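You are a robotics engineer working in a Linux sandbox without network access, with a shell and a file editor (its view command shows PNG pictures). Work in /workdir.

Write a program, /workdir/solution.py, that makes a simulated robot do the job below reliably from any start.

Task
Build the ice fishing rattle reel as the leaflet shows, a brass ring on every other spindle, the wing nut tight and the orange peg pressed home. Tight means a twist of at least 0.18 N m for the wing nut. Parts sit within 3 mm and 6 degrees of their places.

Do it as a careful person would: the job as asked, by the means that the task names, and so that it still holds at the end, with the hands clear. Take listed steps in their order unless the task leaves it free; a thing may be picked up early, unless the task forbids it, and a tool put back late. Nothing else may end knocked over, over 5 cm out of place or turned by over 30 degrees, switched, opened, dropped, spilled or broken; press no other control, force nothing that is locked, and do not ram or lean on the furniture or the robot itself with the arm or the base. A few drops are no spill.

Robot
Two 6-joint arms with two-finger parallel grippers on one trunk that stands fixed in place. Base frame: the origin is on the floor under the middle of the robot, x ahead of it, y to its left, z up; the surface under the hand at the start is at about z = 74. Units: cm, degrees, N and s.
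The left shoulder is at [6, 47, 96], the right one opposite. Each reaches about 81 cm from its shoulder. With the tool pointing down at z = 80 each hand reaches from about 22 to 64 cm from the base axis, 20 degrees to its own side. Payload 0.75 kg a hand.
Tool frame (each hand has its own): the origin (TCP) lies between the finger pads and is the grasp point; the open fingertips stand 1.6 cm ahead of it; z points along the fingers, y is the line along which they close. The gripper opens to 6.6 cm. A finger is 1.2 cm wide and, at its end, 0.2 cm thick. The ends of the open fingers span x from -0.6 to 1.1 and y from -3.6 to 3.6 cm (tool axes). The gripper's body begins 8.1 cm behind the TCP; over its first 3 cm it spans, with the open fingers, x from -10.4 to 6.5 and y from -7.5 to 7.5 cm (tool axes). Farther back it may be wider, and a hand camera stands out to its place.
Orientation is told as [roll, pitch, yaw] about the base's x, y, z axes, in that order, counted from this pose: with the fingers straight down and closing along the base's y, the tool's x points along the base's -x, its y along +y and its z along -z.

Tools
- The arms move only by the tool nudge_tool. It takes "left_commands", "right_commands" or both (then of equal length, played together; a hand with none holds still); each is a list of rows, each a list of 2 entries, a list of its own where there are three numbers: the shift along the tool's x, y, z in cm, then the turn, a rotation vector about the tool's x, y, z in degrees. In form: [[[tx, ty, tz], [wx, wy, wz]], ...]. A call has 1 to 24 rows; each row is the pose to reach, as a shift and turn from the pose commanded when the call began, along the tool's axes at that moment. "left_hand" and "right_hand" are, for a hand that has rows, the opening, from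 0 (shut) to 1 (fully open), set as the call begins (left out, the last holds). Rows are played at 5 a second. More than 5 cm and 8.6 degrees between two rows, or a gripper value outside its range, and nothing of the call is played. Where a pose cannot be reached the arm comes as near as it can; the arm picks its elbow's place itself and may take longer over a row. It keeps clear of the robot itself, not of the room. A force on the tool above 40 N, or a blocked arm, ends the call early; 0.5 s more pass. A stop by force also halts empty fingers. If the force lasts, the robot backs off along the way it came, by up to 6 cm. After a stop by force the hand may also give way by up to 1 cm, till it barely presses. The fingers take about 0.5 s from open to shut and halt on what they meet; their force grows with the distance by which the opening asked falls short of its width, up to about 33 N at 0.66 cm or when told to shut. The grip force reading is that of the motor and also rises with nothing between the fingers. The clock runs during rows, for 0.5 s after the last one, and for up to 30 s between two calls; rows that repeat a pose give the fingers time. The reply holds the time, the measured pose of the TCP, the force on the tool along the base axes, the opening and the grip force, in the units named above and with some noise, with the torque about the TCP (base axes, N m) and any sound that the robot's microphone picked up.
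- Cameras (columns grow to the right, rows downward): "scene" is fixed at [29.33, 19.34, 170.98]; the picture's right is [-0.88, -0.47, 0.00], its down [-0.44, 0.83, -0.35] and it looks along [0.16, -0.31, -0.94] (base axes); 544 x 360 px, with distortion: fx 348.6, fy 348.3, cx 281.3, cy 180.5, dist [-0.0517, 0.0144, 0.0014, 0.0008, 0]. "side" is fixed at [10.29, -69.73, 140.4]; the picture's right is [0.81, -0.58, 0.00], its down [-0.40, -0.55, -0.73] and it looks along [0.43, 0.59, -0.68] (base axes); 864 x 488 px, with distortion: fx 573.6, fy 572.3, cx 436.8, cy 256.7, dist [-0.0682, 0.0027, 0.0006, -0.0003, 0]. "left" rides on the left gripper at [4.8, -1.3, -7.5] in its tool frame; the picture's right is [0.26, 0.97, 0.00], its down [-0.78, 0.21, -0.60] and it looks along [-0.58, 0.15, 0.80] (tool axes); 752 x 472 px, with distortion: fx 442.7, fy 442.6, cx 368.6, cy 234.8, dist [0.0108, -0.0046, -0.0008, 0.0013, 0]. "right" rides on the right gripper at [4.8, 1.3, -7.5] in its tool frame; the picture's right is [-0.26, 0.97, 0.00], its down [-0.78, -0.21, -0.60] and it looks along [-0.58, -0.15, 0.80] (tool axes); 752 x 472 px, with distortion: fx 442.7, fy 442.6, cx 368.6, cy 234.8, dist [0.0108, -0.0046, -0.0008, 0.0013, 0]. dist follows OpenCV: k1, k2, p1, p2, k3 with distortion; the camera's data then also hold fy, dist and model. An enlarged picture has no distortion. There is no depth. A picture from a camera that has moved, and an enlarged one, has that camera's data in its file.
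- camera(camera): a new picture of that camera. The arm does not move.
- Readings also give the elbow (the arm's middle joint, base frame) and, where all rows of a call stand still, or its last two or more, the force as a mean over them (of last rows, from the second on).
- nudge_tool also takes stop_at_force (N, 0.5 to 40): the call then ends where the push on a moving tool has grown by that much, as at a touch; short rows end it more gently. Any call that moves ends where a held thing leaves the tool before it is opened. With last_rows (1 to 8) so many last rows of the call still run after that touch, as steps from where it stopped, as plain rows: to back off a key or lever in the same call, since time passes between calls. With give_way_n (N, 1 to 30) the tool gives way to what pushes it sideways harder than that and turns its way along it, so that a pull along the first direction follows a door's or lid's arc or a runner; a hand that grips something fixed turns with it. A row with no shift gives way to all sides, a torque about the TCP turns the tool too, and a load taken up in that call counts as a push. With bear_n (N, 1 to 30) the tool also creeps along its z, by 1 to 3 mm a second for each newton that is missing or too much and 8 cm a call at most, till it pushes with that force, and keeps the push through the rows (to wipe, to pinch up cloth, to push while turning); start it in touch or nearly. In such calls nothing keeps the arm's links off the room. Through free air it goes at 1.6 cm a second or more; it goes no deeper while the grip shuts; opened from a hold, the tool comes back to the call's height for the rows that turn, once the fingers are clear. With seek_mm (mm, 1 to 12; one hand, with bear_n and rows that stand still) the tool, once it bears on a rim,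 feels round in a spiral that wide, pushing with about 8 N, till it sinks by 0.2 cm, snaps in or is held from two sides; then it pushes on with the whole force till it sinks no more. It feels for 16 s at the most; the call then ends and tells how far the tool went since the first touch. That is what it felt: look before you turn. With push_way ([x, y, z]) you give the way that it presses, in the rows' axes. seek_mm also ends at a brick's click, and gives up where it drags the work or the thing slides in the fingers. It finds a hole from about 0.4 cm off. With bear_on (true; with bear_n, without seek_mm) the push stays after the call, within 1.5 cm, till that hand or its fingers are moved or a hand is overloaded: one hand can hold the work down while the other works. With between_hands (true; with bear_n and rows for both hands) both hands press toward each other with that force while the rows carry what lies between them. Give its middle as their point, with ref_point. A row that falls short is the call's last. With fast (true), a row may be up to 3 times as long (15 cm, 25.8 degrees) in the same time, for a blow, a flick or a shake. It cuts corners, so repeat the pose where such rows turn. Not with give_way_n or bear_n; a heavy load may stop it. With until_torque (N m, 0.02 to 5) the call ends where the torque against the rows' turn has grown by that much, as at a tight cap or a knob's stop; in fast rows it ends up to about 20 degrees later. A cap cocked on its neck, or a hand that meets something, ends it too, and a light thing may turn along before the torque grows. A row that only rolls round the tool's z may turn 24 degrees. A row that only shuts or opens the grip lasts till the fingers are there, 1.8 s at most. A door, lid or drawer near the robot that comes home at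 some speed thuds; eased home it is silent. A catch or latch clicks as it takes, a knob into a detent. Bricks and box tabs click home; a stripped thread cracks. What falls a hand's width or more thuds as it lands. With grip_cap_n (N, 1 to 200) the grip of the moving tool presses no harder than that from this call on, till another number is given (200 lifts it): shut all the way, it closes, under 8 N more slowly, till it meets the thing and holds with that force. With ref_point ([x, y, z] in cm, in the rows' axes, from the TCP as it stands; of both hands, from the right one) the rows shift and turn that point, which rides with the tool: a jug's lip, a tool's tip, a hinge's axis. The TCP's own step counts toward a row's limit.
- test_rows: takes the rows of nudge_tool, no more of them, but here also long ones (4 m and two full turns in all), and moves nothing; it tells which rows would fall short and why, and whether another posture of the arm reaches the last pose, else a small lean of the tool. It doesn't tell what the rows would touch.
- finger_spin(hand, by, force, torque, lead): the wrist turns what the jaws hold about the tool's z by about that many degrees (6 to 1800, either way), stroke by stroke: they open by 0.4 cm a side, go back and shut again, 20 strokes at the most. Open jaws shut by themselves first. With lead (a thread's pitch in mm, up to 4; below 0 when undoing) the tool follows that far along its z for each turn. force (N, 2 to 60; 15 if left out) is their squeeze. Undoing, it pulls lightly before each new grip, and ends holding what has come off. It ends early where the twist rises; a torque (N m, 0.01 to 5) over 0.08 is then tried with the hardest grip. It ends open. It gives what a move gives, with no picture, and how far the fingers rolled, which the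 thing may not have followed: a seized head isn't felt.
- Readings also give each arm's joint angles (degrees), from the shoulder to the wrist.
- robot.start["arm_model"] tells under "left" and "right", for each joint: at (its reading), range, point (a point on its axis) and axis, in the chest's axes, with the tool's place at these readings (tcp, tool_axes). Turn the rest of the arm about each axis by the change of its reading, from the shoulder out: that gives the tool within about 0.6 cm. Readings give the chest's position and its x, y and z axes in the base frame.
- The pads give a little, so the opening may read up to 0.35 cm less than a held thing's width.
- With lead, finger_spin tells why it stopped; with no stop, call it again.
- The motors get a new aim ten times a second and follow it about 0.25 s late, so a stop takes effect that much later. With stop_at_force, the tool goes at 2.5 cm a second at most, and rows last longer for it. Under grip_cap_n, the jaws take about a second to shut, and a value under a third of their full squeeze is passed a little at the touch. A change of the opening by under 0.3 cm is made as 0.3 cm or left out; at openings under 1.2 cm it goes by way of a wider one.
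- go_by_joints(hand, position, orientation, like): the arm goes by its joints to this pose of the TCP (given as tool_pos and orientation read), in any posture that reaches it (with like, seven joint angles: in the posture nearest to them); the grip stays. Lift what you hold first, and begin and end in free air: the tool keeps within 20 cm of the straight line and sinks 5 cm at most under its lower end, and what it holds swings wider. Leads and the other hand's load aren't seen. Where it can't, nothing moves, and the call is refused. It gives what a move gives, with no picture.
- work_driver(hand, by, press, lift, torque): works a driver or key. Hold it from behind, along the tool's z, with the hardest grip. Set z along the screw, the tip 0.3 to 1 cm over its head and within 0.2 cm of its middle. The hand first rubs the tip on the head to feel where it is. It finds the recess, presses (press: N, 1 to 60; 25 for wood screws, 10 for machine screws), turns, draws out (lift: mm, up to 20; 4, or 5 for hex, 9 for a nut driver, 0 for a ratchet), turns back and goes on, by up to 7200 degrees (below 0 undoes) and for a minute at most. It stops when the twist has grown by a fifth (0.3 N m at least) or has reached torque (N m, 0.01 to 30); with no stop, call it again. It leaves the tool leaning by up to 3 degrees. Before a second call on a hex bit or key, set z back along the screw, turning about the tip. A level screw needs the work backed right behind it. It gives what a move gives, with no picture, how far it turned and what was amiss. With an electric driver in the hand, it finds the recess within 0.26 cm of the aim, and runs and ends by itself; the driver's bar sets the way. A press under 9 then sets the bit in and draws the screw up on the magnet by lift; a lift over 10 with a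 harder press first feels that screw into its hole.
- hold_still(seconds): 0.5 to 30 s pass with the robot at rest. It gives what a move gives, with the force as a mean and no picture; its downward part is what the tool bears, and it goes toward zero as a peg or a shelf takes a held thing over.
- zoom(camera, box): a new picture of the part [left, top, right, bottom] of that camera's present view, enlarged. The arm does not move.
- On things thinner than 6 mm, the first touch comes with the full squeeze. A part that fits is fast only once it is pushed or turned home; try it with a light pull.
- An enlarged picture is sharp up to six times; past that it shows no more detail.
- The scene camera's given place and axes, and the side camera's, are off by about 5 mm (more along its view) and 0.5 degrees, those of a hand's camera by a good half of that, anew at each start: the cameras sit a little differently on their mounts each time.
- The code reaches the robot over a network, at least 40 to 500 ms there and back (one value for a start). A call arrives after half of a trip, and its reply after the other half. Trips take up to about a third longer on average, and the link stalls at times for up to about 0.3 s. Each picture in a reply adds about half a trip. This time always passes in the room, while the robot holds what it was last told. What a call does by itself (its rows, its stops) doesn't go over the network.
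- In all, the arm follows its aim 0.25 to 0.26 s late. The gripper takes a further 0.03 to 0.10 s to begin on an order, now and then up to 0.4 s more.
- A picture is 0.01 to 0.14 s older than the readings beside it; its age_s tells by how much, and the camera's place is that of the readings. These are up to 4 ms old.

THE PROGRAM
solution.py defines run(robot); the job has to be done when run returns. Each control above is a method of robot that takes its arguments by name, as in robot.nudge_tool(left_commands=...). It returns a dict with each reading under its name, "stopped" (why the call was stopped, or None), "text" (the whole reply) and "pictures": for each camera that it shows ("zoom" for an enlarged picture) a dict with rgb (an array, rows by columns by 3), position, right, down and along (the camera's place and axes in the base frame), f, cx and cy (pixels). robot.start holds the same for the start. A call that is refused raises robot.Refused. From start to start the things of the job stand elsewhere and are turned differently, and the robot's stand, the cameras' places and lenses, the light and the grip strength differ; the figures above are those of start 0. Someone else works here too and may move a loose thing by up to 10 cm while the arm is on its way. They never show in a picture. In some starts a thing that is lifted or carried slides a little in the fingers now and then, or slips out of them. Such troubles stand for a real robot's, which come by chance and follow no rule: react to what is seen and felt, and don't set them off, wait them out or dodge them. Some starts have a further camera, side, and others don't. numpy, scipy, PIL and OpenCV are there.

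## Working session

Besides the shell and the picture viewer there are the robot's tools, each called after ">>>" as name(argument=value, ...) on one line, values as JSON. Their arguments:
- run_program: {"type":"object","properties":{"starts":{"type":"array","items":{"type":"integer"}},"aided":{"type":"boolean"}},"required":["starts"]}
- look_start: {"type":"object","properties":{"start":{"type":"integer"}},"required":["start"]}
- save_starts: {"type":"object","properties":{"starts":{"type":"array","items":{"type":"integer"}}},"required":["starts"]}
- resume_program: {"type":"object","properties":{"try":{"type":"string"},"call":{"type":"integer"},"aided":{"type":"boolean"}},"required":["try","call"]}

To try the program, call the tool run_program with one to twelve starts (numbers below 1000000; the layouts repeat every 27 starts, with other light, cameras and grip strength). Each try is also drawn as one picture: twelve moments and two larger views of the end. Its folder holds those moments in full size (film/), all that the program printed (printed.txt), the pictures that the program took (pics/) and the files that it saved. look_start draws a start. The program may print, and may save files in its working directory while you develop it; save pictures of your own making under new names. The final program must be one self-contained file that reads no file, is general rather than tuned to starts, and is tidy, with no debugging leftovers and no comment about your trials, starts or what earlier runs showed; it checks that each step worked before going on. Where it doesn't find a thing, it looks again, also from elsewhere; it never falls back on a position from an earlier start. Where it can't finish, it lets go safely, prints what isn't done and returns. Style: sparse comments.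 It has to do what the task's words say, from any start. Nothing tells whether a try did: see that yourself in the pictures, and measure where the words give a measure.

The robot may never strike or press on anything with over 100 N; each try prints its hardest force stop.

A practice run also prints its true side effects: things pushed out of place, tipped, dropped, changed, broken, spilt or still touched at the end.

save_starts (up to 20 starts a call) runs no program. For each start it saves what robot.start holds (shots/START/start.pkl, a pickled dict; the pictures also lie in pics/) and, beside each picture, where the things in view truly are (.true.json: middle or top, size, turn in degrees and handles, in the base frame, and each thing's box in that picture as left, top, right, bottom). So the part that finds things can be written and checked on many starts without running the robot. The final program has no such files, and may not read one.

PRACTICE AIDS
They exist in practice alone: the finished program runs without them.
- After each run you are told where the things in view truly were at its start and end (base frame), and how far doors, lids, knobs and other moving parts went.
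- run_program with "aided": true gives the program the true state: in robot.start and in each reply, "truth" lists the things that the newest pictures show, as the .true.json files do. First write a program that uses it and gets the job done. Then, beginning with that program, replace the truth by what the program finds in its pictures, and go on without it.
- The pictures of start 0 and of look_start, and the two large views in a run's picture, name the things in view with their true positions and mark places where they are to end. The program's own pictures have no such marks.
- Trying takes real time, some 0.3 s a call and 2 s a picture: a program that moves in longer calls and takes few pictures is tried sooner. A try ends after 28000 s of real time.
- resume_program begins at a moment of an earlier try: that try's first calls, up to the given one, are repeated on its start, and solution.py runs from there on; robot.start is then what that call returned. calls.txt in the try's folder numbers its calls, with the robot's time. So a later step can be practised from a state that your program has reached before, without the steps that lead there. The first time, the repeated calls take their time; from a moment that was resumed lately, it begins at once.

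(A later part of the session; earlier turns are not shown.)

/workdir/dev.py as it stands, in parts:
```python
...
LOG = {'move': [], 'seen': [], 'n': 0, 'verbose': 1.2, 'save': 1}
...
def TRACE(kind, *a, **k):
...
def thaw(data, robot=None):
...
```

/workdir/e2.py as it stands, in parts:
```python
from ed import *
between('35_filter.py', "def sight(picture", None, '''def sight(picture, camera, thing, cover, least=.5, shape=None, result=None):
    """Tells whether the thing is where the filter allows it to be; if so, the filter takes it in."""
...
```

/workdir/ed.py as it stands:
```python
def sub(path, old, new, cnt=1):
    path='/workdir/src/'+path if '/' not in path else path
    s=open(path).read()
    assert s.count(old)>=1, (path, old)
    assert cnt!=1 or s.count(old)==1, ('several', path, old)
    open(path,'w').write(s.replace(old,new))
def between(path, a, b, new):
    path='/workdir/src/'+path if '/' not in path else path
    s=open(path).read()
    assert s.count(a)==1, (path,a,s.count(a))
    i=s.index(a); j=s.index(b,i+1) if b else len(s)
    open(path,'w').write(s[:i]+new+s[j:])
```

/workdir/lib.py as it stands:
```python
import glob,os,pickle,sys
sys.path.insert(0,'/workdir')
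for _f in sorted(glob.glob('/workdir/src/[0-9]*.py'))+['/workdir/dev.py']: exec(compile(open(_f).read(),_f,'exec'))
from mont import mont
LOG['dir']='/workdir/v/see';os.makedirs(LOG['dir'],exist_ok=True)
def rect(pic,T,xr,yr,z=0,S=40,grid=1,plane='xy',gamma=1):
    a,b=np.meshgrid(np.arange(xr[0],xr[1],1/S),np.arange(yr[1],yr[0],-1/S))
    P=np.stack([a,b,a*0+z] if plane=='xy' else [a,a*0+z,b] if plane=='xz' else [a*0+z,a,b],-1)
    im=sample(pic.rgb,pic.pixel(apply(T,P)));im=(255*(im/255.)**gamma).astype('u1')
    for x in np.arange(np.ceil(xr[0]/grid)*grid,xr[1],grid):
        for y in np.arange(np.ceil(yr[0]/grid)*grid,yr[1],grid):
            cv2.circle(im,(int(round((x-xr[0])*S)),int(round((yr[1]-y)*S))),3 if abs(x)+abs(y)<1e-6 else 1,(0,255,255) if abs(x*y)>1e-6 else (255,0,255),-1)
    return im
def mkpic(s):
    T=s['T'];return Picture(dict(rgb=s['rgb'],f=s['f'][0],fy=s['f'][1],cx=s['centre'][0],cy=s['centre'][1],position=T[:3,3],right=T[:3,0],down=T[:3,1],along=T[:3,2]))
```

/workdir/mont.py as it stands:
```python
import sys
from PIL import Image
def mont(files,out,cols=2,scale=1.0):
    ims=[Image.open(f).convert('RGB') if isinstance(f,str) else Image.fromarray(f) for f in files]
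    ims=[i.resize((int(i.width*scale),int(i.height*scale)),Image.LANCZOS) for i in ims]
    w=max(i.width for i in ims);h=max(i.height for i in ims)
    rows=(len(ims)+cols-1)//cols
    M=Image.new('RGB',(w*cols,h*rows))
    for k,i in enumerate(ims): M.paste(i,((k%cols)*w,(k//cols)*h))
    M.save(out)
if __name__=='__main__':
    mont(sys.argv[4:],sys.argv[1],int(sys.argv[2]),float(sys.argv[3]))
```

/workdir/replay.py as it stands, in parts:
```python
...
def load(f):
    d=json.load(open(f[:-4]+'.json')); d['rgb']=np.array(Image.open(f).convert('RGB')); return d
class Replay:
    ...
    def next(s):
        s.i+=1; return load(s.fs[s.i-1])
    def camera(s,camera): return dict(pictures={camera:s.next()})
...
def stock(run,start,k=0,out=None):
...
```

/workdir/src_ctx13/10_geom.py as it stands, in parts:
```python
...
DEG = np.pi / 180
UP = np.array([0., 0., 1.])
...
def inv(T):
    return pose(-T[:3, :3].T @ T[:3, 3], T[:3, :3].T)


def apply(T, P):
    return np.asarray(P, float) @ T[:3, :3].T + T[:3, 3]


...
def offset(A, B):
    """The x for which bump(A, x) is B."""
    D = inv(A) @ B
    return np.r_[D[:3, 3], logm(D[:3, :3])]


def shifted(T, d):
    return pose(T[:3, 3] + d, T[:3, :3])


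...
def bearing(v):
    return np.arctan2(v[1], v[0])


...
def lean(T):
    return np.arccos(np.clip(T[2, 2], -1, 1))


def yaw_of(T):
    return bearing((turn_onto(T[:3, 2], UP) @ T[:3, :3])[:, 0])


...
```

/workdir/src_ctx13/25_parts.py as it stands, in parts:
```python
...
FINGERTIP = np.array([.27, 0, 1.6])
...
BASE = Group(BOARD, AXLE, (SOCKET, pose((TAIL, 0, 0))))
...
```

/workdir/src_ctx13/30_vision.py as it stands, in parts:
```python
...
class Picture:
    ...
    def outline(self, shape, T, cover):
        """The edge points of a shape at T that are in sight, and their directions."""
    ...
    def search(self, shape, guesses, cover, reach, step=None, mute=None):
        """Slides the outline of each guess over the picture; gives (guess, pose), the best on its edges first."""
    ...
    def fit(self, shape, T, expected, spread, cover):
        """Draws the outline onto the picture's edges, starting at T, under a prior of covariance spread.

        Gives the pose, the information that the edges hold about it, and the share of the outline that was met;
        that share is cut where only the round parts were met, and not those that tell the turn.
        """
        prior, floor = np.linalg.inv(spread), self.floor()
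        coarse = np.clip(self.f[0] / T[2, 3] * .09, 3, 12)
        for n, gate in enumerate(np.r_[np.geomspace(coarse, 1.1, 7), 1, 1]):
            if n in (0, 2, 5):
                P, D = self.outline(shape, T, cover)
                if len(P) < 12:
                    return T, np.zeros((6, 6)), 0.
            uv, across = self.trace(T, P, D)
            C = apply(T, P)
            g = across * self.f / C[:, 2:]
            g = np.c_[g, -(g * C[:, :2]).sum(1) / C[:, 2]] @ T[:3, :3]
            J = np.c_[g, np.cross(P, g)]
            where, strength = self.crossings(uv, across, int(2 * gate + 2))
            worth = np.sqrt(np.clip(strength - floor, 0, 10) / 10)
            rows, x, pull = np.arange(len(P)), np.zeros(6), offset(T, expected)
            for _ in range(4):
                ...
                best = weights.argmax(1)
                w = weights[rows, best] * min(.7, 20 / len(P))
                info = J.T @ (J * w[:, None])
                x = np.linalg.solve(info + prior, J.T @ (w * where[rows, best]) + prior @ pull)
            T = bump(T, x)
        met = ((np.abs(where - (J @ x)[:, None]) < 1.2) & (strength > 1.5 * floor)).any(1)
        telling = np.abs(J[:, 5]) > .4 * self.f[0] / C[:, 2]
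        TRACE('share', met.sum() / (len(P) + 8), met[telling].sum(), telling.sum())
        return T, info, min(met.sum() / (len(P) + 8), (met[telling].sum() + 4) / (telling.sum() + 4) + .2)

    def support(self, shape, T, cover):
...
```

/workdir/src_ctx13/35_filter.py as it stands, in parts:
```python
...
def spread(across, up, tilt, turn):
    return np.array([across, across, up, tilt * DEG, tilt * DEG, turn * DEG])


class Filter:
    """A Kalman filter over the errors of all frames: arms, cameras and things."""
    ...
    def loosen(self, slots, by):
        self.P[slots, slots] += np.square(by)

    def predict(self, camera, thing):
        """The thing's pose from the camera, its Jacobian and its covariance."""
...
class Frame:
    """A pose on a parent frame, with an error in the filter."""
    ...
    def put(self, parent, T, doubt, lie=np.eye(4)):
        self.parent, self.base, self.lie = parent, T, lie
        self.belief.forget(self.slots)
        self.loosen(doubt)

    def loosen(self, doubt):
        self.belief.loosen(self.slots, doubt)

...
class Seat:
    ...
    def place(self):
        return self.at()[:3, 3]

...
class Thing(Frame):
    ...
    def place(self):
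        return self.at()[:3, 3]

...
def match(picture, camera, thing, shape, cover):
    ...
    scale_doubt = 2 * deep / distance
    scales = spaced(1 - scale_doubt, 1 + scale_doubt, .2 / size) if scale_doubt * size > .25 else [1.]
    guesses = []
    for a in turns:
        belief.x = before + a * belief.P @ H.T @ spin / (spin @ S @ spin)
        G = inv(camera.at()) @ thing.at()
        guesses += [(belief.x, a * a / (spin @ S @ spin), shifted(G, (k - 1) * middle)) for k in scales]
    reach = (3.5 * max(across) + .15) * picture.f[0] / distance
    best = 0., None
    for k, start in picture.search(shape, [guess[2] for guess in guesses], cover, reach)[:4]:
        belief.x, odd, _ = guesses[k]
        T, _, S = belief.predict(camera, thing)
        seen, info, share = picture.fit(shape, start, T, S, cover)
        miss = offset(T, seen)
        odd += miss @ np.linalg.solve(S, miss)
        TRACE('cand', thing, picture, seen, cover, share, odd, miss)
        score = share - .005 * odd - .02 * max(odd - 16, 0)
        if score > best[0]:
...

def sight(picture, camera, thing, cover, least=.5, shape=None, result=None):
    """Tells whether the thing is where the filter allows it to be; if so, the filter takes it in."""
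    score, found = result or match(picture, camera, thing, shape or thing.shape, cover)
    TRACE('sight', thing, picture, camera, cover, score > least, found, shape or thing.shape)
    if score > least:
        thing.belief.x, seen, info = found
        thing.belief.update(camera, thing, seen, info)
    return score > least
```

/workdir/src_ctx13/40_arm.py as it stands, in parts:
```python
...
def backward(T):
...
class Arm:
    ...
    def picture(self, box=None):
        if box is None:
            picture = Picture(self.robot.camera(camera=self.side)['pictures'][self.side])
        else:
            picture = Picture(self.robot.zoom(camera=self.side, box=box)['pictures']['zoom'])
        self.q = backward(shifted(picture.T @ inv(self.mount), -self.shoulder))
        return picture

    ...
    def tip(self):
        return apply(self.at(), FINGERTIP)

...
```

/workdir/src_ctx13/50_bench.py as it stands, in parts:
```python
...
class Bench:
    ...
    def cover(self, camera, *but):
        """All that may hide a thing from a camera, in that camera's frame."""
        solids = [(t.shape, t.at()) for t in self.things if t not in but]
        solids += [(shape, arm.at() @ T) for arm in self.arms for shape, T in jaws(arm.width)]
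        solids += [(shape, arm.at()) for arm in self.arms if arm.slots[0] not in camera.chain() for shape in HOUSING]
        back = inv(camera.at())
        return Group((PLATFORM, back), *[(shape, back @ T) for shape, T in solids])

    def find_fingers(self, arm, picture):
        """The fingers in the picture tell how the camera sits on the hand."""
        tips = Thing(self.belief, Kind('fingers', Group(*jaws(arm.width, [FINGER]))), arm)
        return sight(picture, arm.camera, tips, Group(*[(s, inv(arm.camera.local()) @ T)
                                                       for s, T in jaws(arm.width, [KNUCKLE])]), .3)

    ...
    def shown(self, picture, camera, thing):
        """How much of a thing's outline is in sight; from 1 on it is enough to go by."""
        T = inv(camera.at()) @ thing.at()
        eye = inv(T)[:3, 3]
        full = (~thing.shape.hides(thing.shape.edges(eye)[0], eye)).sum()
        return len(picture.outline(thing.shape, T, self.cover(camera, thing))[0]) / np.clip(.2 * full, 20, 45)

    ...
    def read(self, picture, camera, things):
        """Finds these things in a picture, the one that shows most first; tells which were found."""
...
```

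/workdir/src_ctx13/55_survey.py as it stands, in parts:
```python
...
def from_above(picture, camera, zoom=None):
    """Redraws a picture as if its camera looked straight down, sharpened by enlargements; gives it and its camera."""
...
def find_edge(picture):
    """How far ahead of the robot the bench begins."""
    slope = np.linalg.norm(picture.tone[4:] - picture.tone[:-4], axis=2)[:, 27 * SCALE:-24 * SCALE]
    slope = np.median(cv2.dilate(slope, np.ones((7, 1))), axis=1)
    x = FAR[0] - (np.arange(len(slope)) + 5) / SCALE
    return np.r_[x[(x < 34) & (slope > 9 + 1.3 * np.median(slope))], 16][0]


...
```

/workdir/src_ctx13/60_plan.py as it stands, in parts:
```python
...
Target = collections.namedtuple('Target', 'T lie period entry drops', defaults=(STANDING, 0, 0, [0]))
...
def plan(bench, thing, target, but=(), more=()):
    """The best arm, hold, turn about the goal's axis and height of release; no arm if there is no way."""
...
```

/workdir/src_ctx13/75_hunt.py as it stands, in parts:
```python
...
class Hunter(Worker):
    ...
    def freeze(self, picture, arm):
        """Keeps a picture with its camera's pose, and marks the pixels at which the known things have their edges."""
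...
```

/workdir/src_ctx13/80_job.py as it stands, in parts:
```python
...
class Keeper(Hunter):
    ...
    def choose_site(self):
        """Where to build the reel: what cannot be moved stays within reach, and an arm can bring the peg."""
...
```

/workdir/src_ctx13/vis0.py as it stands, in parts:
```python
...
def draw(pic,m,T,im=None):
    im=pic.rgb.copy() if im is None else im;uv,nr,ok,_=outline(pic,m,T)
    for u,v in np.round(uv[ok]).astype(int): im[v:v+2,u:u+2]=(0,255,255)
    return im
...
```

View /workdir/v/m.jpg

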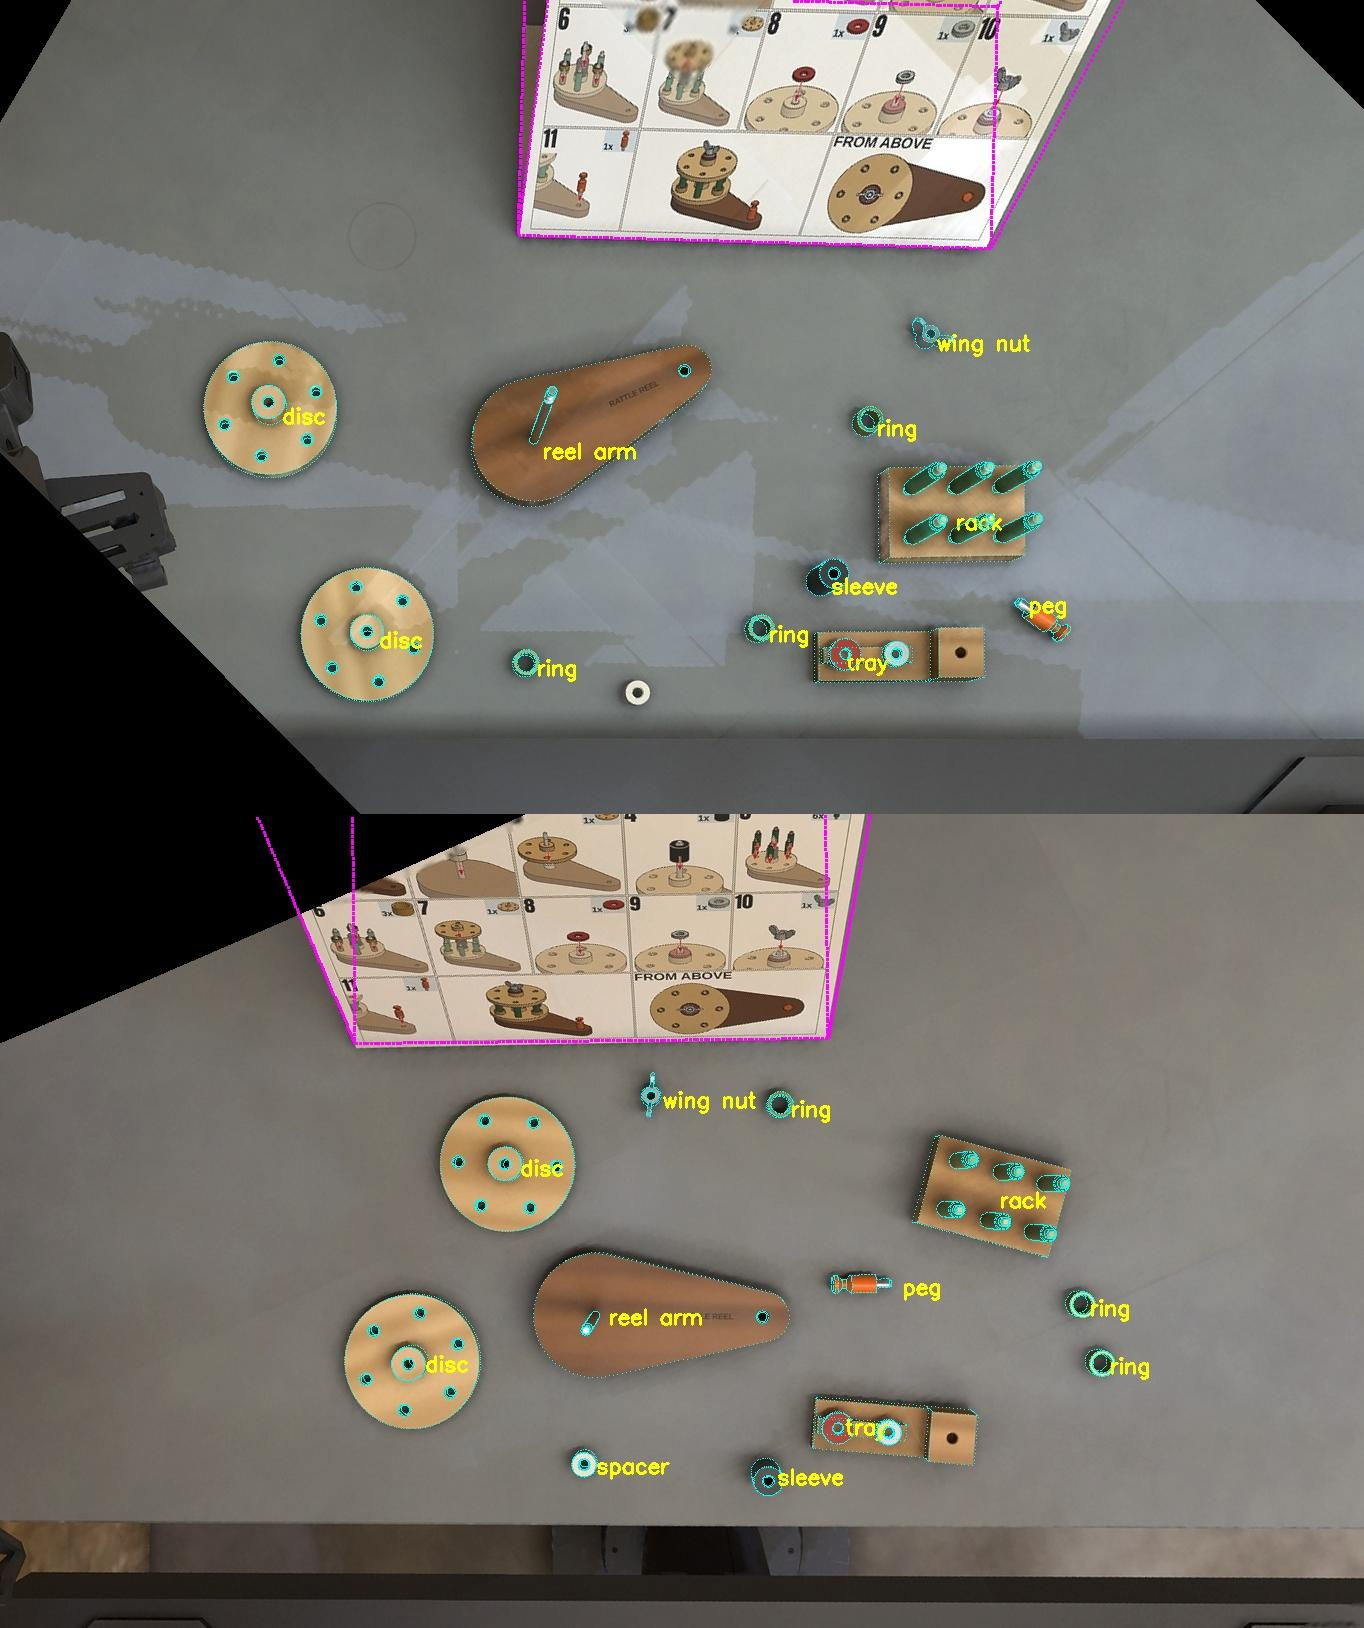

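```bash
cd /workdir; cat > /tmp/t4.py <<'E'
import sys
sys.path.insert(0,'/workdir')
from replay import *
LOG['verbose']=0; LOG['save']=0
b,view,cam=stock('078',413,0,None)
LOG['verbose']=1
pickle.dump(freeze((b,)),open('/tmp/b413.pkl','wb'))
site,movable=b.choose_site()
way=plan(b,b.base,Target(site,period=2*np.pi)); print(LOG['plan'])
for n in ('027_zoom','030_zoom','036_left','038_left','041_left','049_left','052_left'):
    p=Picture(load(f'runs/078_start413/pics/{n}.png')); T=p.T@inv(b.arms[0].mount)
    print(n,'tip',apply(T,FINGERTIP),'z',T[:3,2],'y',T[:3,1], 'yaw',bearing(T[:3,1])/DEG)
E
python /tmp/t4.py | cut -c1-200; grep -n "edge" src/*.py | grep -v "edges\|on_edge\|wedged" | cut -c1-190; sed -n '/^def sites/,/^def [a-z]*(/p' src/60_plan.py
```

```text
edge 21.545454545454547 leaflet [65.5  12.36 74.  ]
[('reel arm', [40.8, 11.7], -90, True), ('disc', [54.2, 19.7], 27, True), ('disc', [36.5, 28.3], 51, True), ('rack', [51.4, -23.6], 75, True), ('tray', [30.9, -9.7], -95, True), ('peg', [43.6, -14.7],
SITE [37.55  5.  ] -90 from [40.78 11.73] -90 cost 3.4 tried 5
reel arm (41,12) l tilt 10 w 0.8+1.4 hc 0.0 drop 0 cost 0.5
027_zoom tip [37.34 18.14 91.5 ] z [ 0.13 -0.32 -0.94] y [0.97 0.25 0.04] yaw 14.69608597733153
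030_zoom tip [38.49 10.53 89.48] z [ 0.23 -0.01 -0.97] y [ 0.03  1.   -0.01] yaw 88.36805243131523
036_left tip [39.77 10.6  83.54] z [ 0.21  0.   -0.98] y [0.04 1.   0.01] yaw 87.6762794466654
038_left tip [37.08  3.89 84.19] z [ 0.22 -0.01 -0.97] y [ 0.03  1.   -0.  ] yaw 88.10114447287974
041_left tip [37.02  3.93 84.11] z [ 0.21 -0.07 -0.97] y [0.37 0.93 0.01] yaw 68.13768895047124
049_left tip [28.68  5.81 91.8 ] z [ 0.19 -0.13 -0.97] y [0.61 0.79 0.01] yaw 52.238104200198514
052_left tip [34.35 10.   91.17] z [ 0.08 -0.16 -0.98] y [0.97 0.22 0.05] yaw 12.727338876344108
src/20_models.py:103:    """The mouth of a blind hole: it shows an edge and hides nothing."""
src/30_vision.py:37:        """The edge points of a shape at T that are in sight, and their directions."""
src/30_vision.py:63:        """The edge strength that grain alone gives."""
src/55_survey.py:87:def find_edge(picture):
src/55_survey.py:123:        self.leaflet = self.edge = self.cage = None
src/55_survey.py:154:        taken[int((FAR[0] - self.edge + 3) * SCALE):] = 1
src/55_survey.py:195:            self.leaflet, self.edge = Seat(self.scene, inv(self.scene.at()) @ find_leaflet(view)), find_edge(view)
src/60_plan.py:207:    x, y = np.meshgrid(np.arange(bench.edge + 3, 58, step), np.arange(-50, 50, step))
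src/60_plan.py:238:    usable = (near < 56.5) & (left < 69) & (right < 66.5) & (axles[:, 0] > max(bench.edge + 4.5, 27))
src/60_plan.py:245:    cost += over(max(bench.edge + 5, 27.5), tail[..., 0]) ** 2
src/60_plan.py:274:                                       2 * (points[:, 0] - max(bench.edge, 22) - size)))
src/70_moves.py:259:        """Lays the held part on the bench; one that has turned on edge is let go at a slant, so that it falls flat."""
def sites(bench):
    """Poses for the reel arm, the best first: both arms reach it, one of them upright, and there is room around it."""
    base = bench.base
    axles = np.vstack([base.place(), grid(bench, 1.)])
    left, right = reaches(bench, axles)
    near = np.minimum(left, right)
    cost = .12 * over(near, 52) ** 2 + .04 * over(left, 62) ** 2 + .05 * over(right, 59) ** 2
    cost += .1 * over(31, axles[:, 0]) ** 2
    effort = 5 if bench.cage else 1.5
    cost += effort * (np.arange(len(axles)) > 0) + .02 * np.linalg.norm(axles - base.place(), axis=1)
    usable = (near < 56.5) & (left < 69) & (right < 66.5) & (axles[:, 0] > max(bench.edge + 4.5, 27))
    axles, turns = axles[usable], np.arange(-8, 9) * SPIN
    along = np.array([heading(yaw_of(base.at()) + a) for a in turns])
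    spine = axles[:, None, None] + np.linspace(0, 15, 6)[:, None] * along[:, None]
    half_width = np.linspace(6, 2.2, 6)
    cost = cost[usable, None] + .5 * turns ** 2 + effort * ((turns != 0) & (np.flatnonzero(usable) == 0)[:, None])
    tail = spine[:, :, -1]
    cost += over(max(bench.edge + 5, 27.5), tail[..., 0]) ** 2
    cost += 9 * over(5, LEAFLET.distance(apply(inv(bench.leaflet.at()), tail)))
    errands = zip(reaches(bench, bench.parts['peg'][0].place()), reaches(bench, tail))
    cost += np.min([min(.1 * over(fetch, 58) ** 2, 4) + .1 * over(put, 59) ** 2 for fetch, put in errands], axis=0)
    for thing in bench.things:
        if base in thing.hosts() or thing.lost():
            continue
        gap = gaps(spine, thing.shape, thing.at())
        room, to_axle = (gap - half_width).min(-1), gap[..., 0]
        if thing in (bench.rack, bench.tray):
            cost += 40 * over(1.2, room) + .3 * over(2.5, room)
        elif thing.parent is not None:
            cost += .06 * over(12, to_axle) ** 2
        else:
            crowding = .25 * over(3, room) ** 2 + .05 * over(11, to_axle) ** 2
            cost += np.where(room < 1.3, 4 if thing.name == 'disc' else 1.6, np.minimum(crowding, 1.6))
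    for k in np.argsort(cost, axis=None)[:2000]:
        i, j = np.unravel_index(k, cost.shape)
        if cost[i, j] < 25:
            yield cost[i, j], pose(axles[i], rz(bearing(along[j])))


def spots(bench, thing, site):
```

```bash
cd /workdir; cat src/60_plan.py | sed -n 1,240p
```

```text
# ---------------------------------------------------------------- choosing grasps and places

FLOOR = TABLE + 14.5
DETOUR = 7
SPIN, ACROSS, ALONG = 15 * DEG, (-1, 0, 1, 11, 12, 13), (6, 18)
TILTS = np.array([0, 10, 20, 28, 35, 40, 43, 46, 49, -10, -20, -30, -40]) * DEG
SLANTS = np.array([52, 44, 36, 28, 16, 0, -16, -30, -42]) * DEG
ROLLS = np.array([0, 12, -12, 22, -22]) * DEG
HOUSING_CORNERS = np.vstack([block.corners for block in HOUSING])
HOUSING_EDGES = np.vstack([block.points[::4] for block in HOUSING])

# Hold: the tool's pose in a part's frame, the part's width there, how much wider the fingers open, and how much deeper
# they aim so as to be sure to touch what a thin part lies on.
# Target: the goal's frame, how the part lies in it, the turn after which the goal is the same, the height at which
# the part meets its seat, and the heights from which it may be let go.
Hold = collections.namedtuple('Hold', 'T width cost room sink', defaults=(1.4, 0))
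Target = collections.namedtuple('Target', 'T lie period entry drops', defaults=(STANDING, 0, 0, [0]))
Plan = collections.namedtuple('Plan', 'cost arm hold turn drop')


class Obstacles:
    """The things near a place, as points that the gripper has to stay clear of."""

    def __init__(self, bench, place, but=(), more=()):
        solids = [(t.shape, t.at()) for t in bench.things if t not in but] + list(more)
        skins = [apply(T, shape.skin) for shape, T in solids]
        skins = [P[np.linalg.norm((P - place)[:, :2], axis=1) < 24] for P in skins]
        skins = [P for P in skins if len(P)] + [np.zeros((1, 3))]
        self.points, self.starts = np.vstack(skins), np.cumsum([0] + [len(P) for P in skins[:-1]])
        self.leaflet = bench.leaflet.at()

    def cost(self, T, *widths):
        P = apply(inv(T), self.points)
        P[:, 1] = np.abs(P[:, 1])
        body = np.min([block.distance(P) for block in HOUSING], axis=0)
        fingers = np.min([block.distance(P - [0, w / 2, 0]) for w in widths for block in (FINGER, KNUCKLE)], axis=0)
        body = np.r_[np.minimum.reduceat(body, self.starts), apply(T, HOUSING_CORNERS)[:, 2].min() - TABLE,
                     clearance(self.leaflet, T, max(widths)) - .5]
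        fingers = np.minimum.reduceat(fingers, self.starts)
        if body.min() < .5 or fingers.min() < .08:
            return np.inf
        return (np.maximum(2 - body, 0) ** 2).sum() + 6 * (np.maximum(.7 - fingers, 0) ** 2).sum()


def clearance(leaflet, T, width):
    """How far the gripper is from the leaflet and from the robot's own platform."""
    points = np.vstack([HOUSING_EDGES] + [apply(J, shape.corners) for shape, J in jaws(width)])
    return min(LEAFLET.distance(apply(inv(leaflet) @ T, points)).min(), PLATFORM.distance(apply(T, points)).min())


def strain(arm, *poses):
    """A cost for the postures of these poses; infinite where the arm cannot take them well."""
    Q = [arm.joints(T) for T in poses]
    if min(margin(q) for q in Q) < 1.5 * DEG:
        return np.inf
    least = min(margin(q, 8 * DEG) for q in Q)
    return 3 * max(1 - least / (14 * DEG), 0) ** 2 + .25 * Q[0][3] ** 2 + .1 * Q[0][5] ** 2


def lying_holds(thing):
    """Across the part, slanted so that it can be stood up and rolled for more reach, or by its ends."""
    radius, length, T = thing.lie[2, 3], 2 * abs(thing.lie[0, 3]), thing.at()
    waist = max(thing.kind.grip + .25, length / 2)
    ways = [(turn, way * tilt, roll, waist, thing.kind.width, (tilt - 40 * DEG) ** 2 + 14 * roll ** 2)
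            for turn, way in ((np.pi, 1), (0, -1)) for tilt in SLANTS for roll in ROLLS
            if abs(roll) + abs(tilt) / 4 < 27 * DEG]
    if thing.shape is not NUT and length < FULL_OPENING - 1.2:
        ways += [(turn * DEG, k * SPIN, 0, length / 2, length, 4) for turn in (90, -90) for k in range(-3, 4)]
    for turn, tilt, roll, along, width, cost in ways:
        R = expm(roll * T[:3, 2]) @ facing(bearing(T[:, 2]) + turn, tilt)
        depth = radius - .15 - .5 * abs(R[2, 0]) - (width / 2 + .4) * abs(R[2, 1])
        cost += 30 * (R[:, 1] @ T[:3, 1]) ** 2 * (thing.shape is NUT)
        yield Hold(inv(T) @ pose(apply(T, along * UP) - R[:, 2] * depth / R[2, 2] - R @ FINGERTIP, R), width, cost)


def standing_holds(thing):
    """From all sides and at many tilts.

    Across the tray's ridge the fingertips reach under a part's foot, if need be leaning to one side; at a slant they
    would twist the tray. Only between fingers that close along its tail does the reel arm hang level.
    """
    width, height = thing.kind.width, max(thing.kind.grip, .1)
    grips = [(spin, 0, width, height, 0) for spin in range(24)]
    if thing.parent is not None and thing.parent.shape is TRAY:
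        grips = [(spin, 0, width, height, 5) for spin in ALONG]
        grips += [(spin, roll * DEG, width, thing.kind.grip + .015 * abs(roll), .1 * abs(roll))
                  for spin in ACROSS for roll in (0, 9, -9)]
    if thing.shape is NUT:
        grips = [(spin, 0, width, height, 0) for spin in ALONG] + [(spin, 0, BOSS, height, 1.5) for spin in ACROSS]
    if thing.shape is BASE:
        grips = [(spin + k, 0, width, z, (z - height) / 2 + .5 * k * k) for spin in ALONG for k in range(-2, 3)
                 for z in (height, 9.4, 11.5, 12.2)]
    for (spin, roll, width, height, cost), tilt in itertools.product(grips, TILTS):
        R, ahead, thin = facing(spin * SPIN, tilt), heading(spin * SPIN), thing.kind.grip < 0 < height
        corner = thin * .5 * np.cos(tilt) * np.clip(tilt / (25 * DEG), -1, 1) * ahead
        T = pose(corner + (height + .5 * abs(np.sin(tilt))) * UP - R @ FINGERTIP, R)
        yield Hold(pose(R=expm(roll * ahead)) @ T, width, cost + 2 * (tilt - 15 * DEG) ** 2 + 6 * thin * tilt ** 2,
                   1.4 - 2 * abs(roll), thin * (.3 if thing.parent is None else .2))


def holds(thing):
    """The ways to take a thing as it rests now, the handiest first."""
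    ways = list(lying_holds(thing) if thing.lying() else standing_holds(thing))
    return sorted(ways + [hold._replace(cost=hold.cost + 3, room=.6) for hold in ways], key=lambda hold: hold.cost)


def backed(T, distance):
    return T @ pose((0, 0, -distance))


def lifted(T, rise):
    """Straight up, or at a slant near the robot's platform, which overhangs the bench."""
    return shifted(T, rise * (UP + np.clip((24 - apply(T, FINGERTIP)[0]) / 12, 0, .4) * heading(0)))


def aloft(T, hang=0.):
    return lifted(T, over(FLOOR + hang, apply(T, FINGERTIP)[2]))


def stand_off(thing):
    return 9. if thing.name in ('disc', 'reel arm') else 5.


def pick_cost(arm, thing, hold, around):
    T = thing.at() @ hold.T
    if T[2, 2] > -.5:
        return np.inf
    view = backed(T, stand_off(thing))
    cost = hold.cost + strain(arm, T, view, aloft(view), aloft(T, thing.kind.grip))
    for step in (T, backed(T, 2.5), view, lifted(T, 2.5), lifted(T, 6)):
        cost += around.cost(step, hold.width, hold.width + hold.room) * (1 if step is T else .2) if cost < np.inf else 0
    return cost


def easiest_pick(bench, thing, but=(), more=(), arms=None):
    around, best = Obstacles(bench, thing.place(), [thing, *but], more), np.inf
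    for hold, arm in itertools.product(holds(thing), bench.arms if arms is None else arms):
        if hold.cost < best - 1:
            best = min(best, pick_cost(arm, thing, hold, around))
    return best


def picks(bench, thing, around):
    """The ways to have a thing in hand as (cost, arm, hold), the best first."""
    if isinstance(thing.parent, Arm):
        yield 0, thing.parent, Hold(inv(thing.local()), thing.parent.width, 0)
        return
    known = []
    for hold, arm in itertools.product(holds(thing), bench.arms):
        while known and known[0][0] <= hold.cost:
            yield known.pop(0)
        cost = pick_cost(arm, thing, hold, around) + .3 * (arm is not bench.busy) + bench.dislike(thing, arm, hold)
        bisect.insort(known, (cost, arm, hold), key=lambda pick: pick[0])
    yield from known


def put_cost(arm, T, width, hang, target, around):
    """Gives the cost of letting a thing go from the tool's pose T, and from how high that is best done."""
    cost, drops = strain(arm, T, aloft(shifted(T, (target.entry + 3) * UP), hang)), target.drops
    if cost == np.inf:
        return cost, 0
    heights = np.r_[drops, spaced(drops[-1], max(target.entry, drops[-1]) + 2, 2)[1:]]
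    costs = np.array([around.cost(shifted(T, h * UP), width, width + .9) for h in heights])
    return min((cost + costs[k:].max() + .35 * h, h) for k, h in enumerate(drops))


def easiest_puts(bench, thing, target, but=(), more=()):
    """For each arm, the least cost of putting a thing in its place from one of its handiest holds."""
    around = Obstacles(bench, target.T[:3, 3], [thing, *but], more)
    poses = [(target.T @ pose(R=rz(k * SPIN)) @ hold.T, hold.width) for hold in holds(thing)[:4] for k in range(24)]
    return {arm: min(put_cost(arm, T, width, thing.kind.grip, target, around)[0] for T, width in poses)
            for arm in bench.arms}


def prospects(bench, thing, target, but=(), more=()):
    """Gives the cost of putting a thing in its place from where a double of it lies, if need be by way of the bench."""
    arms = [arm for arm, cost in easiest_puts(bench, thing, target, but, more).items() if cost < 4]

    def prospect(double):
        direct = plan(bench, double, target, [thing, *but], more).cost
        if direct < DETOUR:
            return direct
        return min(direct, DETOUR + easiest_pick(bench, double, [thing, *but], more, arms))
    return prospect


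def plan(bench, thing, target, but=(), more=()):
    """The best arm, hold, turn about the goal's axis and height of release; no arm if there is no way."""
    here = Obstacles(bench, thing.place(), [thing, *but], more)
    there = Obstacles(bench, target.T[:3, 3], [t for t in bench.things if thing in t.hosts()] + list(but), more)
    best, known = Plan(np.inf, None, None, 0, 0), {}
    for first, arm, hold in picks(bench, thing, here):
        if first >= best.cost:
            break
        for turn in np.arange(0, 2 * np.pi - .01, target.period or SPIN):
            T = target.T @ pose(R=rz(turn)) @ target.lie @ hold.T
            key = arm.side, hold.width, tuple(T.round(3).ravel())
            if key not in known:
                known[key] = put_cost(arm, T, hold.width, thing.kind.grip, target, there)
            if first + known[key][0] < best.cost:
                best = Plan(first + known[key][0], arm, hold, turn, known[key][1])
    TRACE('planned', thing, best)
    return best


def grid(bench, step):
    x, y = np.meshgrid(np.arange(bench.edge + 3, 58, step), np.arange(-50, 50, step))
    return np.c_[x.ravel(), y.ravel(), 0 * x.ravel() + TABLE]


def gaps(points, shape, T):
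    """How far each point is from the shape, seen from above."""
    return cKDTree(apply(T, shape.skin)[:, :2]).query(points[..., :2])[0]


def gap_to(thing, shape, T):
    return gaps(apply(thing.at(), thing.shape.skin), shape, T).min()


def reaches(bench, points):
    return [np.linalg.norm((points - arm.shoulder)[..., :2], axis=-1) for arm in bench.arms]


def over(value, limit):
    return np.maximum(value - limit, 0)


def sites(bench):
    """Poses for the reel arm, the best first: both arms reach it, one of them upright, and there is room around it."""
    base = bench.base
    axles = np.vstack([base.place(), grid(bench, 1.)])
    left, right = reaches(bench, axles)
    near = np.minimum(left, right)
    cost = .12 * over(near, 52) ** 2 + .04 * over(left, 62) ** 2 + .05 * over(right, 59) ** 2
    cost += .1 * over(31, axles[:, 0]) ** 2
    effort = 5 if bench.cage else 1.5
    cost += effort * (np.arange(len(axles)) > 0) + .02 * np.linalg.norm(axles - base.place(), axis=1)
    usable = (near < 56.5) & (left < 69) & (right < 66.5) & (axles[:, 0] > max(bench.edge + 4.5, 27))
    axles, turns = axles[usable], np.arange(-8, 9) * SPIN
    along = np.array([heading(yaw_of(base.at()) + a) for a in turns])
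```

```bash
cd /workdir; cat > /tmp/t5.py <<'E'
import sys
sys.path.insert(0,'/workdir')
from replay import *
import lib
LOG['verbose']=0; LOG['save']=0
b,=thaw(pickle.load(open('/tmp/b413.pkl','rb')))
arm=b.arms[0]; b.find_fingers(arm,arm.first)
Bench.read=plain_read
def at(n,w):
    p=Picture(load(f'runs/078_start413/pics/{n}.png')); arm.q=backward(shifted(p.T@inv(arm.mount),-arm.shoulder)); arm.width=w; return p
for n in ('024_zoom','027_zoom','030_zoom'):
    p=at(n,6.6); print(n,b.read(p,arm.camera,[b.base]), b.base.place(), yaw_of(b.base.at())/DEG)
p=at('036_left',.65)
held=inv(arm.at())@shifted(b.base.at(),(arm.tip()[2]-80.6)*UP)
b.base.put(arm,held,spread(.15,.12,3,3)); b.base.loosen(spread(.3,.3,8,3))
def T(kind,*a,**k):
    if kind=='cand': print('   cand yaw %.1f lean %.1f'%(yaw_of(arm.camera.at()@a[2])/DEG,lean(arm.camera.at()@a[2])/DEG),'share %.2f odd %.1f'%(a[4],a[5]),np.round(LOG.get('share'),2),len(a[1].outline(BASE,a[2],a[3])[0]))
    if kind=='share': LOG['share']=a
lib.TRACE=T
ims=[]
for n in ('036_left','038_left','041_left'):
    p=at(n,.65)
    if n!='036_left': b.base.loosen(spread(.3,.3,4,25))
    print(n,b.shown(p,arm.camera,b.base)); print(b.read(p,arm.camera,[b.base]), b.base.place(), yaw_of(b.base.at())/DEG, lean(b.base.at())/DEG)
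    ims.append(draw(p,BASE,inv(arm.camera.at())@b.base.at(),None,b.cover(arm.camera,b.base)))
cv2.imwrite('v/m.jpg',np.hstack(ims)[...,::-1])
E
python /tmp/t5.py | cut -c1-200
```

```text
024_zoom [np.True_] [40.56 11.66 74.  ] -90.27357311571348
027_zoom [np.True_] [40.27 11.6  74.  ] -89.66880894438776
030_zoom [np.True_] [40.18 11.6  74.  ] -89.47425467865126
036_left 5.0
   cand yaw -90.2 lean 2.6 share 0.76 odd 6.1 [ 0.76 18.   19.  ] 208
   cand yaw -90.6 lean 2.8 share 0.74 odd 3.7 [ 0.74 18.   19.  ] 205
   cand yaw -90.2 lean 2.3 share 0.77 odd 3.8 [ 0.77 18.   19.  ] 220
   cand yaw -77.1 lean 2.6 share 0.43 odd 10.4 [ 0.69  1.   18.  ] 207
[np.True_] [39.73 11.92 76.97] -90.19759582369048 2.2808037608922986
038_left 4.888888888888889
   cand yaw -89.6 lean 1.0 share 0.84 odd 0.1 [ 0.84 19.   19.  ] 230
   cand yaw -89.7 lean 1.6 share 0.75 odd 0.1 [ 0.75 19.   20.  ] 208
   cand yaw -64.0 lean 1.0 share 0.83 odd 1.2 [0.83 0.   0.  ] 213
   cand yaw -89.6 lean 1.0 share 0.84 odd 0.1 [ 0.84 19.   19.  ] 230
[np.True_] [37.35  5.21 77.54] -89.58357529246014 1.0421737817541543
041_left 5.111111111111111
   cand yaw -109.3 lean 0.8 share 0.82 odd 0.1 [ 0.82 19.   19.  ] 232
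   cand yaw -109.7 lean 1.2 share 0.78 odd 0.1 [ 0.78 19.   19.  ] 221
   cand yaw -83.7 lean 0.8 share 0.77 odd 1.2 [0.79 0.   3.  ] 217
   cand yaw -90.4 lean 0.8 share 0.83 odd 0.9 [0.83 1.   1.  ] 213
[np.True_] [37.41  5.2  77.38] -109.32686805429164 0.8252586831135917
```

View /workdir/v/m.jpg

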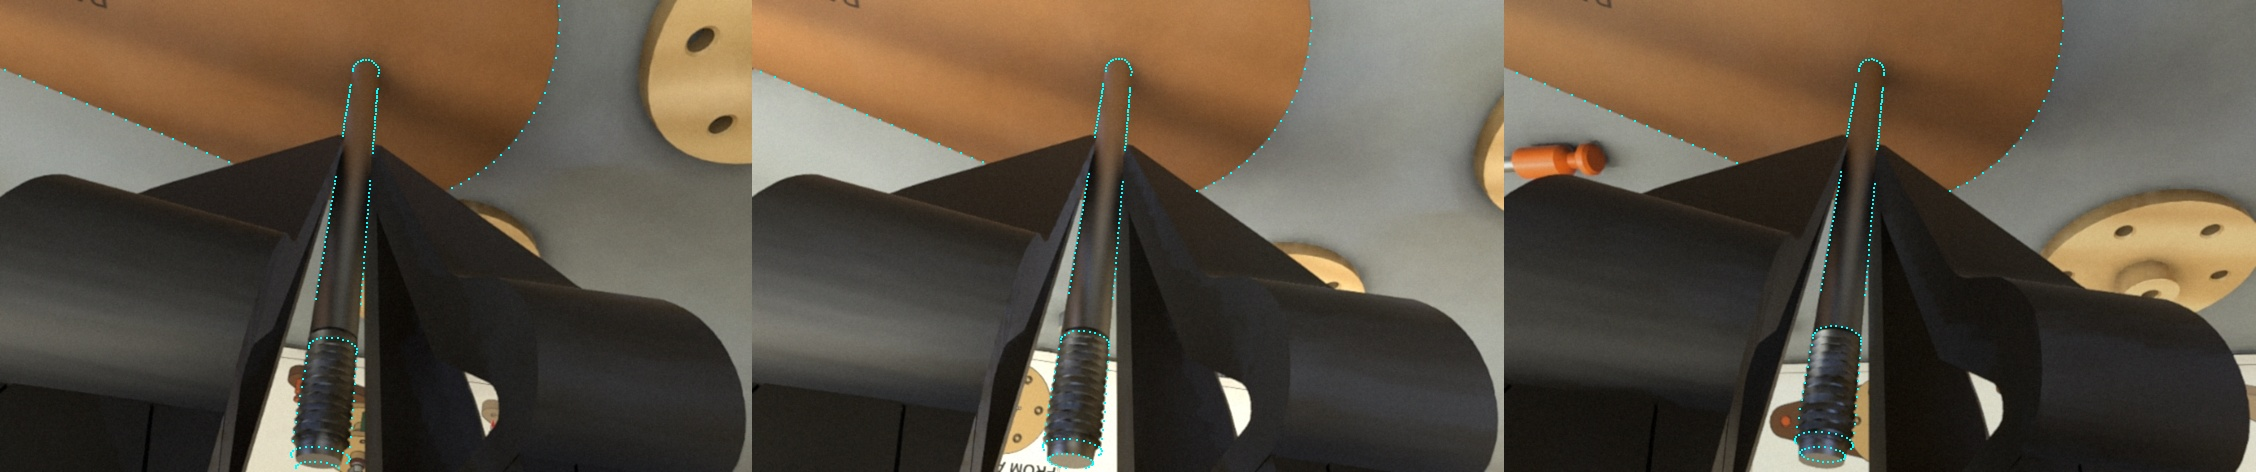

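```bash
cd /workdir; grep -n "\.fit(" src/*.py dev.py | cut -c1-150; cat > /tmp/e3.py <<'E'
from ed import *
sub('30_vision.py', '''        Gives the pose, the information that the edges hold about it, and the share of the outline that was met;
        that share is cut where only the round parts were met, and not those that tell the turn.
''', '''        Gives the pose, the information that the edges hold about it, the share of the outline that was met, and how
        many of the points met tell the turn; the share is cut where only the round parts were met.
''')
sub('30_vision.py', "return T, np.zeros((6, 6)), 0.\n", "return T, np.zeros((6, 6)), 0., 0\n")
sub('30_vision.py', '''        return T, info, min(met.sum() / (len(P) + 8), (met[telling].sum() + 4) / (telling.sum() + 4) + .2)
''', '''        told = met[telling].sum()
        return T, info, min(met.sum() / (len(P) + 8), (told + 4) / (telling.sum() + 4) + .2), told
''')
between('35_filter.py', "    best = 0., None\n", "def sight(", '''    starts = picture.search(shape, [guess[2] for guess in guesses], cover, reach)
    likeliest = min(range(len(starts)), key=lambda n: guesses[starts[n][0]][1], default=0)
    best = 0., 0., None
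    for k, start in starts[:4] + starts[likeliest:likeliest + (likeliest > 3)]:
        belief.x, odd, _ = guesses[k]
        T, _, S = belief.predict(camera, thing)
        seen, info, share, told = picture.fit(shape, start, T, S, cover)
        miss = offset(T, seen)
        odd += miss @ np.linalg.solve(S, miss)
        TRACE('cand', thing, picture, seen, cover, share, odd, miss)
        score = share - .005 * odd - .02 * max(odd - 16, 0)
        rank = score + .005 * min(told, 20)  # a turn that would hide all that tells it fits too easily
        if score > 0 and rank > best[0]:
            best = rank, score, (belief.x, seen, info)
    belief.x = before
    return best[1:]


''')
E
PYTHONPATH=/workdir python /tmp/e3.py; python /tmp/t5.py | tail -19 | cut -c1-200
cat > /tmp/t6.py <<'E'
import sys
sys.path.insert(0,'/workdir')
from replay import *
fs=sorted(glob.glob('runs/0[5-7]*_start*/over1.pkl'))
views={}
for f in fs:
    d=pickle.load(open(f,'rb')); n=int(f.split('start')[1].split('/')[0])
    if n in views or not open(os.path.dirname(f)+'/log.txt').read().startswith('== call 4 '): continue
    views[n]=mkpic(dict(rgb=cv2.imdecode(d['png'],1),T=d['T'],f=d['f'],centre=d['centre']))
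for n in range(407,419):
    fl=sorted(glob.glob(f'runs/078_start{n}/pics/*.png'),key=lambda f:int(os.path.basename(f).split('_')[0]))
    sc=Picture(load(f'runs/078_start{n}/pics/000_scene.png')); fl=[f for f in fl if '/000_' not in f]
    it=iter(fl); cam=Frame(Filter(),None,sc.T,np.zeros(6))
    views[n]=from_above(Picture(load(next(it))),cam,lambda box:Picture(load(next(it))))[0]
pickle.dump({n:v.rgb for n,v in views.items()},open('/tmp/views.pkl','wb'))
for l in range(27):
    print(l,[(n,round(find_edge(v),1)) for n,v in views.items() if n%27==l])
E
python /tmp/t6.py | sed 's/np.float64//g'
```

```text
src/35_filter.py:163:        seen, info, share = picture.fit(shape, start, T, S, cover)
036_left 5.0
   cand yaw -90.2 lean 2.6 share 0.76 odd 6.1 [ 0.76 18.   19.  ] 208
   cand yaw -90.6 lean 2.8 share 0.74 odd 3.7 [ 0.74 18.   19.  ] 205
   cand yaw -90.2 lean 2.3 share 0.77 odd 3.8 [ 0.77 18.   19.  ] 220
   cand yaw -77.1 lean 2.6 share 0.43 odd 10.4 [ 0.69  1.   18.  ] 207
   cand yaw -88.7 lean 3.0 share 0.38 odd 2.8 [ 0.58  0.   18.  ] 204
[np.True_] [39.73 11.92 76.97] -90.19759582369048 2.2808037608922986
038_left 4.888888888888889
   cand yaw -89.6 lean 1.0 share 0.84 odd 0.1 [ 0.84 19.   19.  ] 230
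   cand yaw -89.7 lean 1.6 share 0.75 odd 0.1 [ 0.75 19.   20.  ] 208
   cand yaw -64.0 lean 1.0 share 0.83 odd 1.2 [0.83 0.   0.  ] 213
   cand yaw -89.6 lean 1.0 share 0.84 odd 0.1 [ 0.84 19.   19.  ] 230
[np.True_] [37.35  5.21 77.54] -89.58357529246014 1.0421737817541543
041_left 5.111111111111111
   cand yaw -109.3 lean 0.8 share 0.82 odd 0.1 [ 0.82 19.   19.  ] 232
   cand yaw -109.7 lean 1.2 share 0.78 odd 0.1 [ 0.78 19.   19.  ] 221
   cand yaw -83.7 lean 0.8 share 0.77 odd 1.2 [0.79 0.   3.  ] 217
   cand yaw -90.4 lean 0.8 share 0.83 odd 0.9 [0.83 1.   1.  ] 213
[np.True_] [37.41  5.2  77.38] -109.32686805429164 0.8252586831135917
0 [(324, (26.2)), (351, (27.1))]
1 [(325, (21.6)), (352, (20.2)), (379, (20.1)), (406, (21.0))]
2 [(326, (20.4)), (353, (21.3)), (407, (21.7))]
3 [(327, (20.1)), (354, (20.3)), (408, (19.6))]
4 [(328, (22.1)), (355, (20.6)), (409, (20.2))]
5 [(329, (26.9)), (356, (25.5)), (410, (25.9))]
6 [(330, (20.8)), (357, (19.4)), (384, (19.7)), (411, (20.3))]
7 [(331, (19.1)), (358, (21.2)), (412, (28.8))]
8 [(332, (20.7)), (359, (21.9)), (386, (21.2)), (413, (21.5))]
9 [(333, (21.4)), (360, (20.1)), (387, (21.7)), (414, (21.0))]
10 [(334, (22.6)), (361, (21.5)), (388, (20.9)), (415, (20.5))]
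11 [(335, (21.4)), (362, (20.2)), (389, (20.7)), (416, (21.7))]
12 [(336, (19.9)), (363, (19.7)), (390, (20.0)), (417, (20.1))]
13 [(337, (20.8)), (364, (21.2)), (391, (20.6)), (418, (20.1))]
14 [(338, (20.2)), (365, (21.0)), (392, (20.5))]
15 [(339, (21.0)), (366, (21.3)), (393, (22.3))]
16 [(340, (20.5)), (367, (21.5)), (394, (21.2))]
17 [(341, (21.4)), (368, (22.5)), (395, (20.9))]
18 [(315, (21.1)), (342, (22.4)), (369, (22.5)), (396, (21.5))]
19 [(316, (21.5)), (343, (20.6)), (370, (20.4)), (397, (20.6))]
20 [(317, (21.3)), (344, (21.5)), (371, (22.5)), (398, (22.1))]
21 [(318, (20.1)), (345, (21.2)), (372, (20.6)), (399, (19.3))]
22 [(319, (26.3)), (346, (25.9)), (373, (25.5))]
23 [(320, (21.9)), (347, (21.5))]
24 [(321, (21.4)), (348, (20.8))]
25 [(322, (21.6)), (349, (20.8))]
26 [(323, (33.2)), (350, (31.5)), (377, (32.3))]
```

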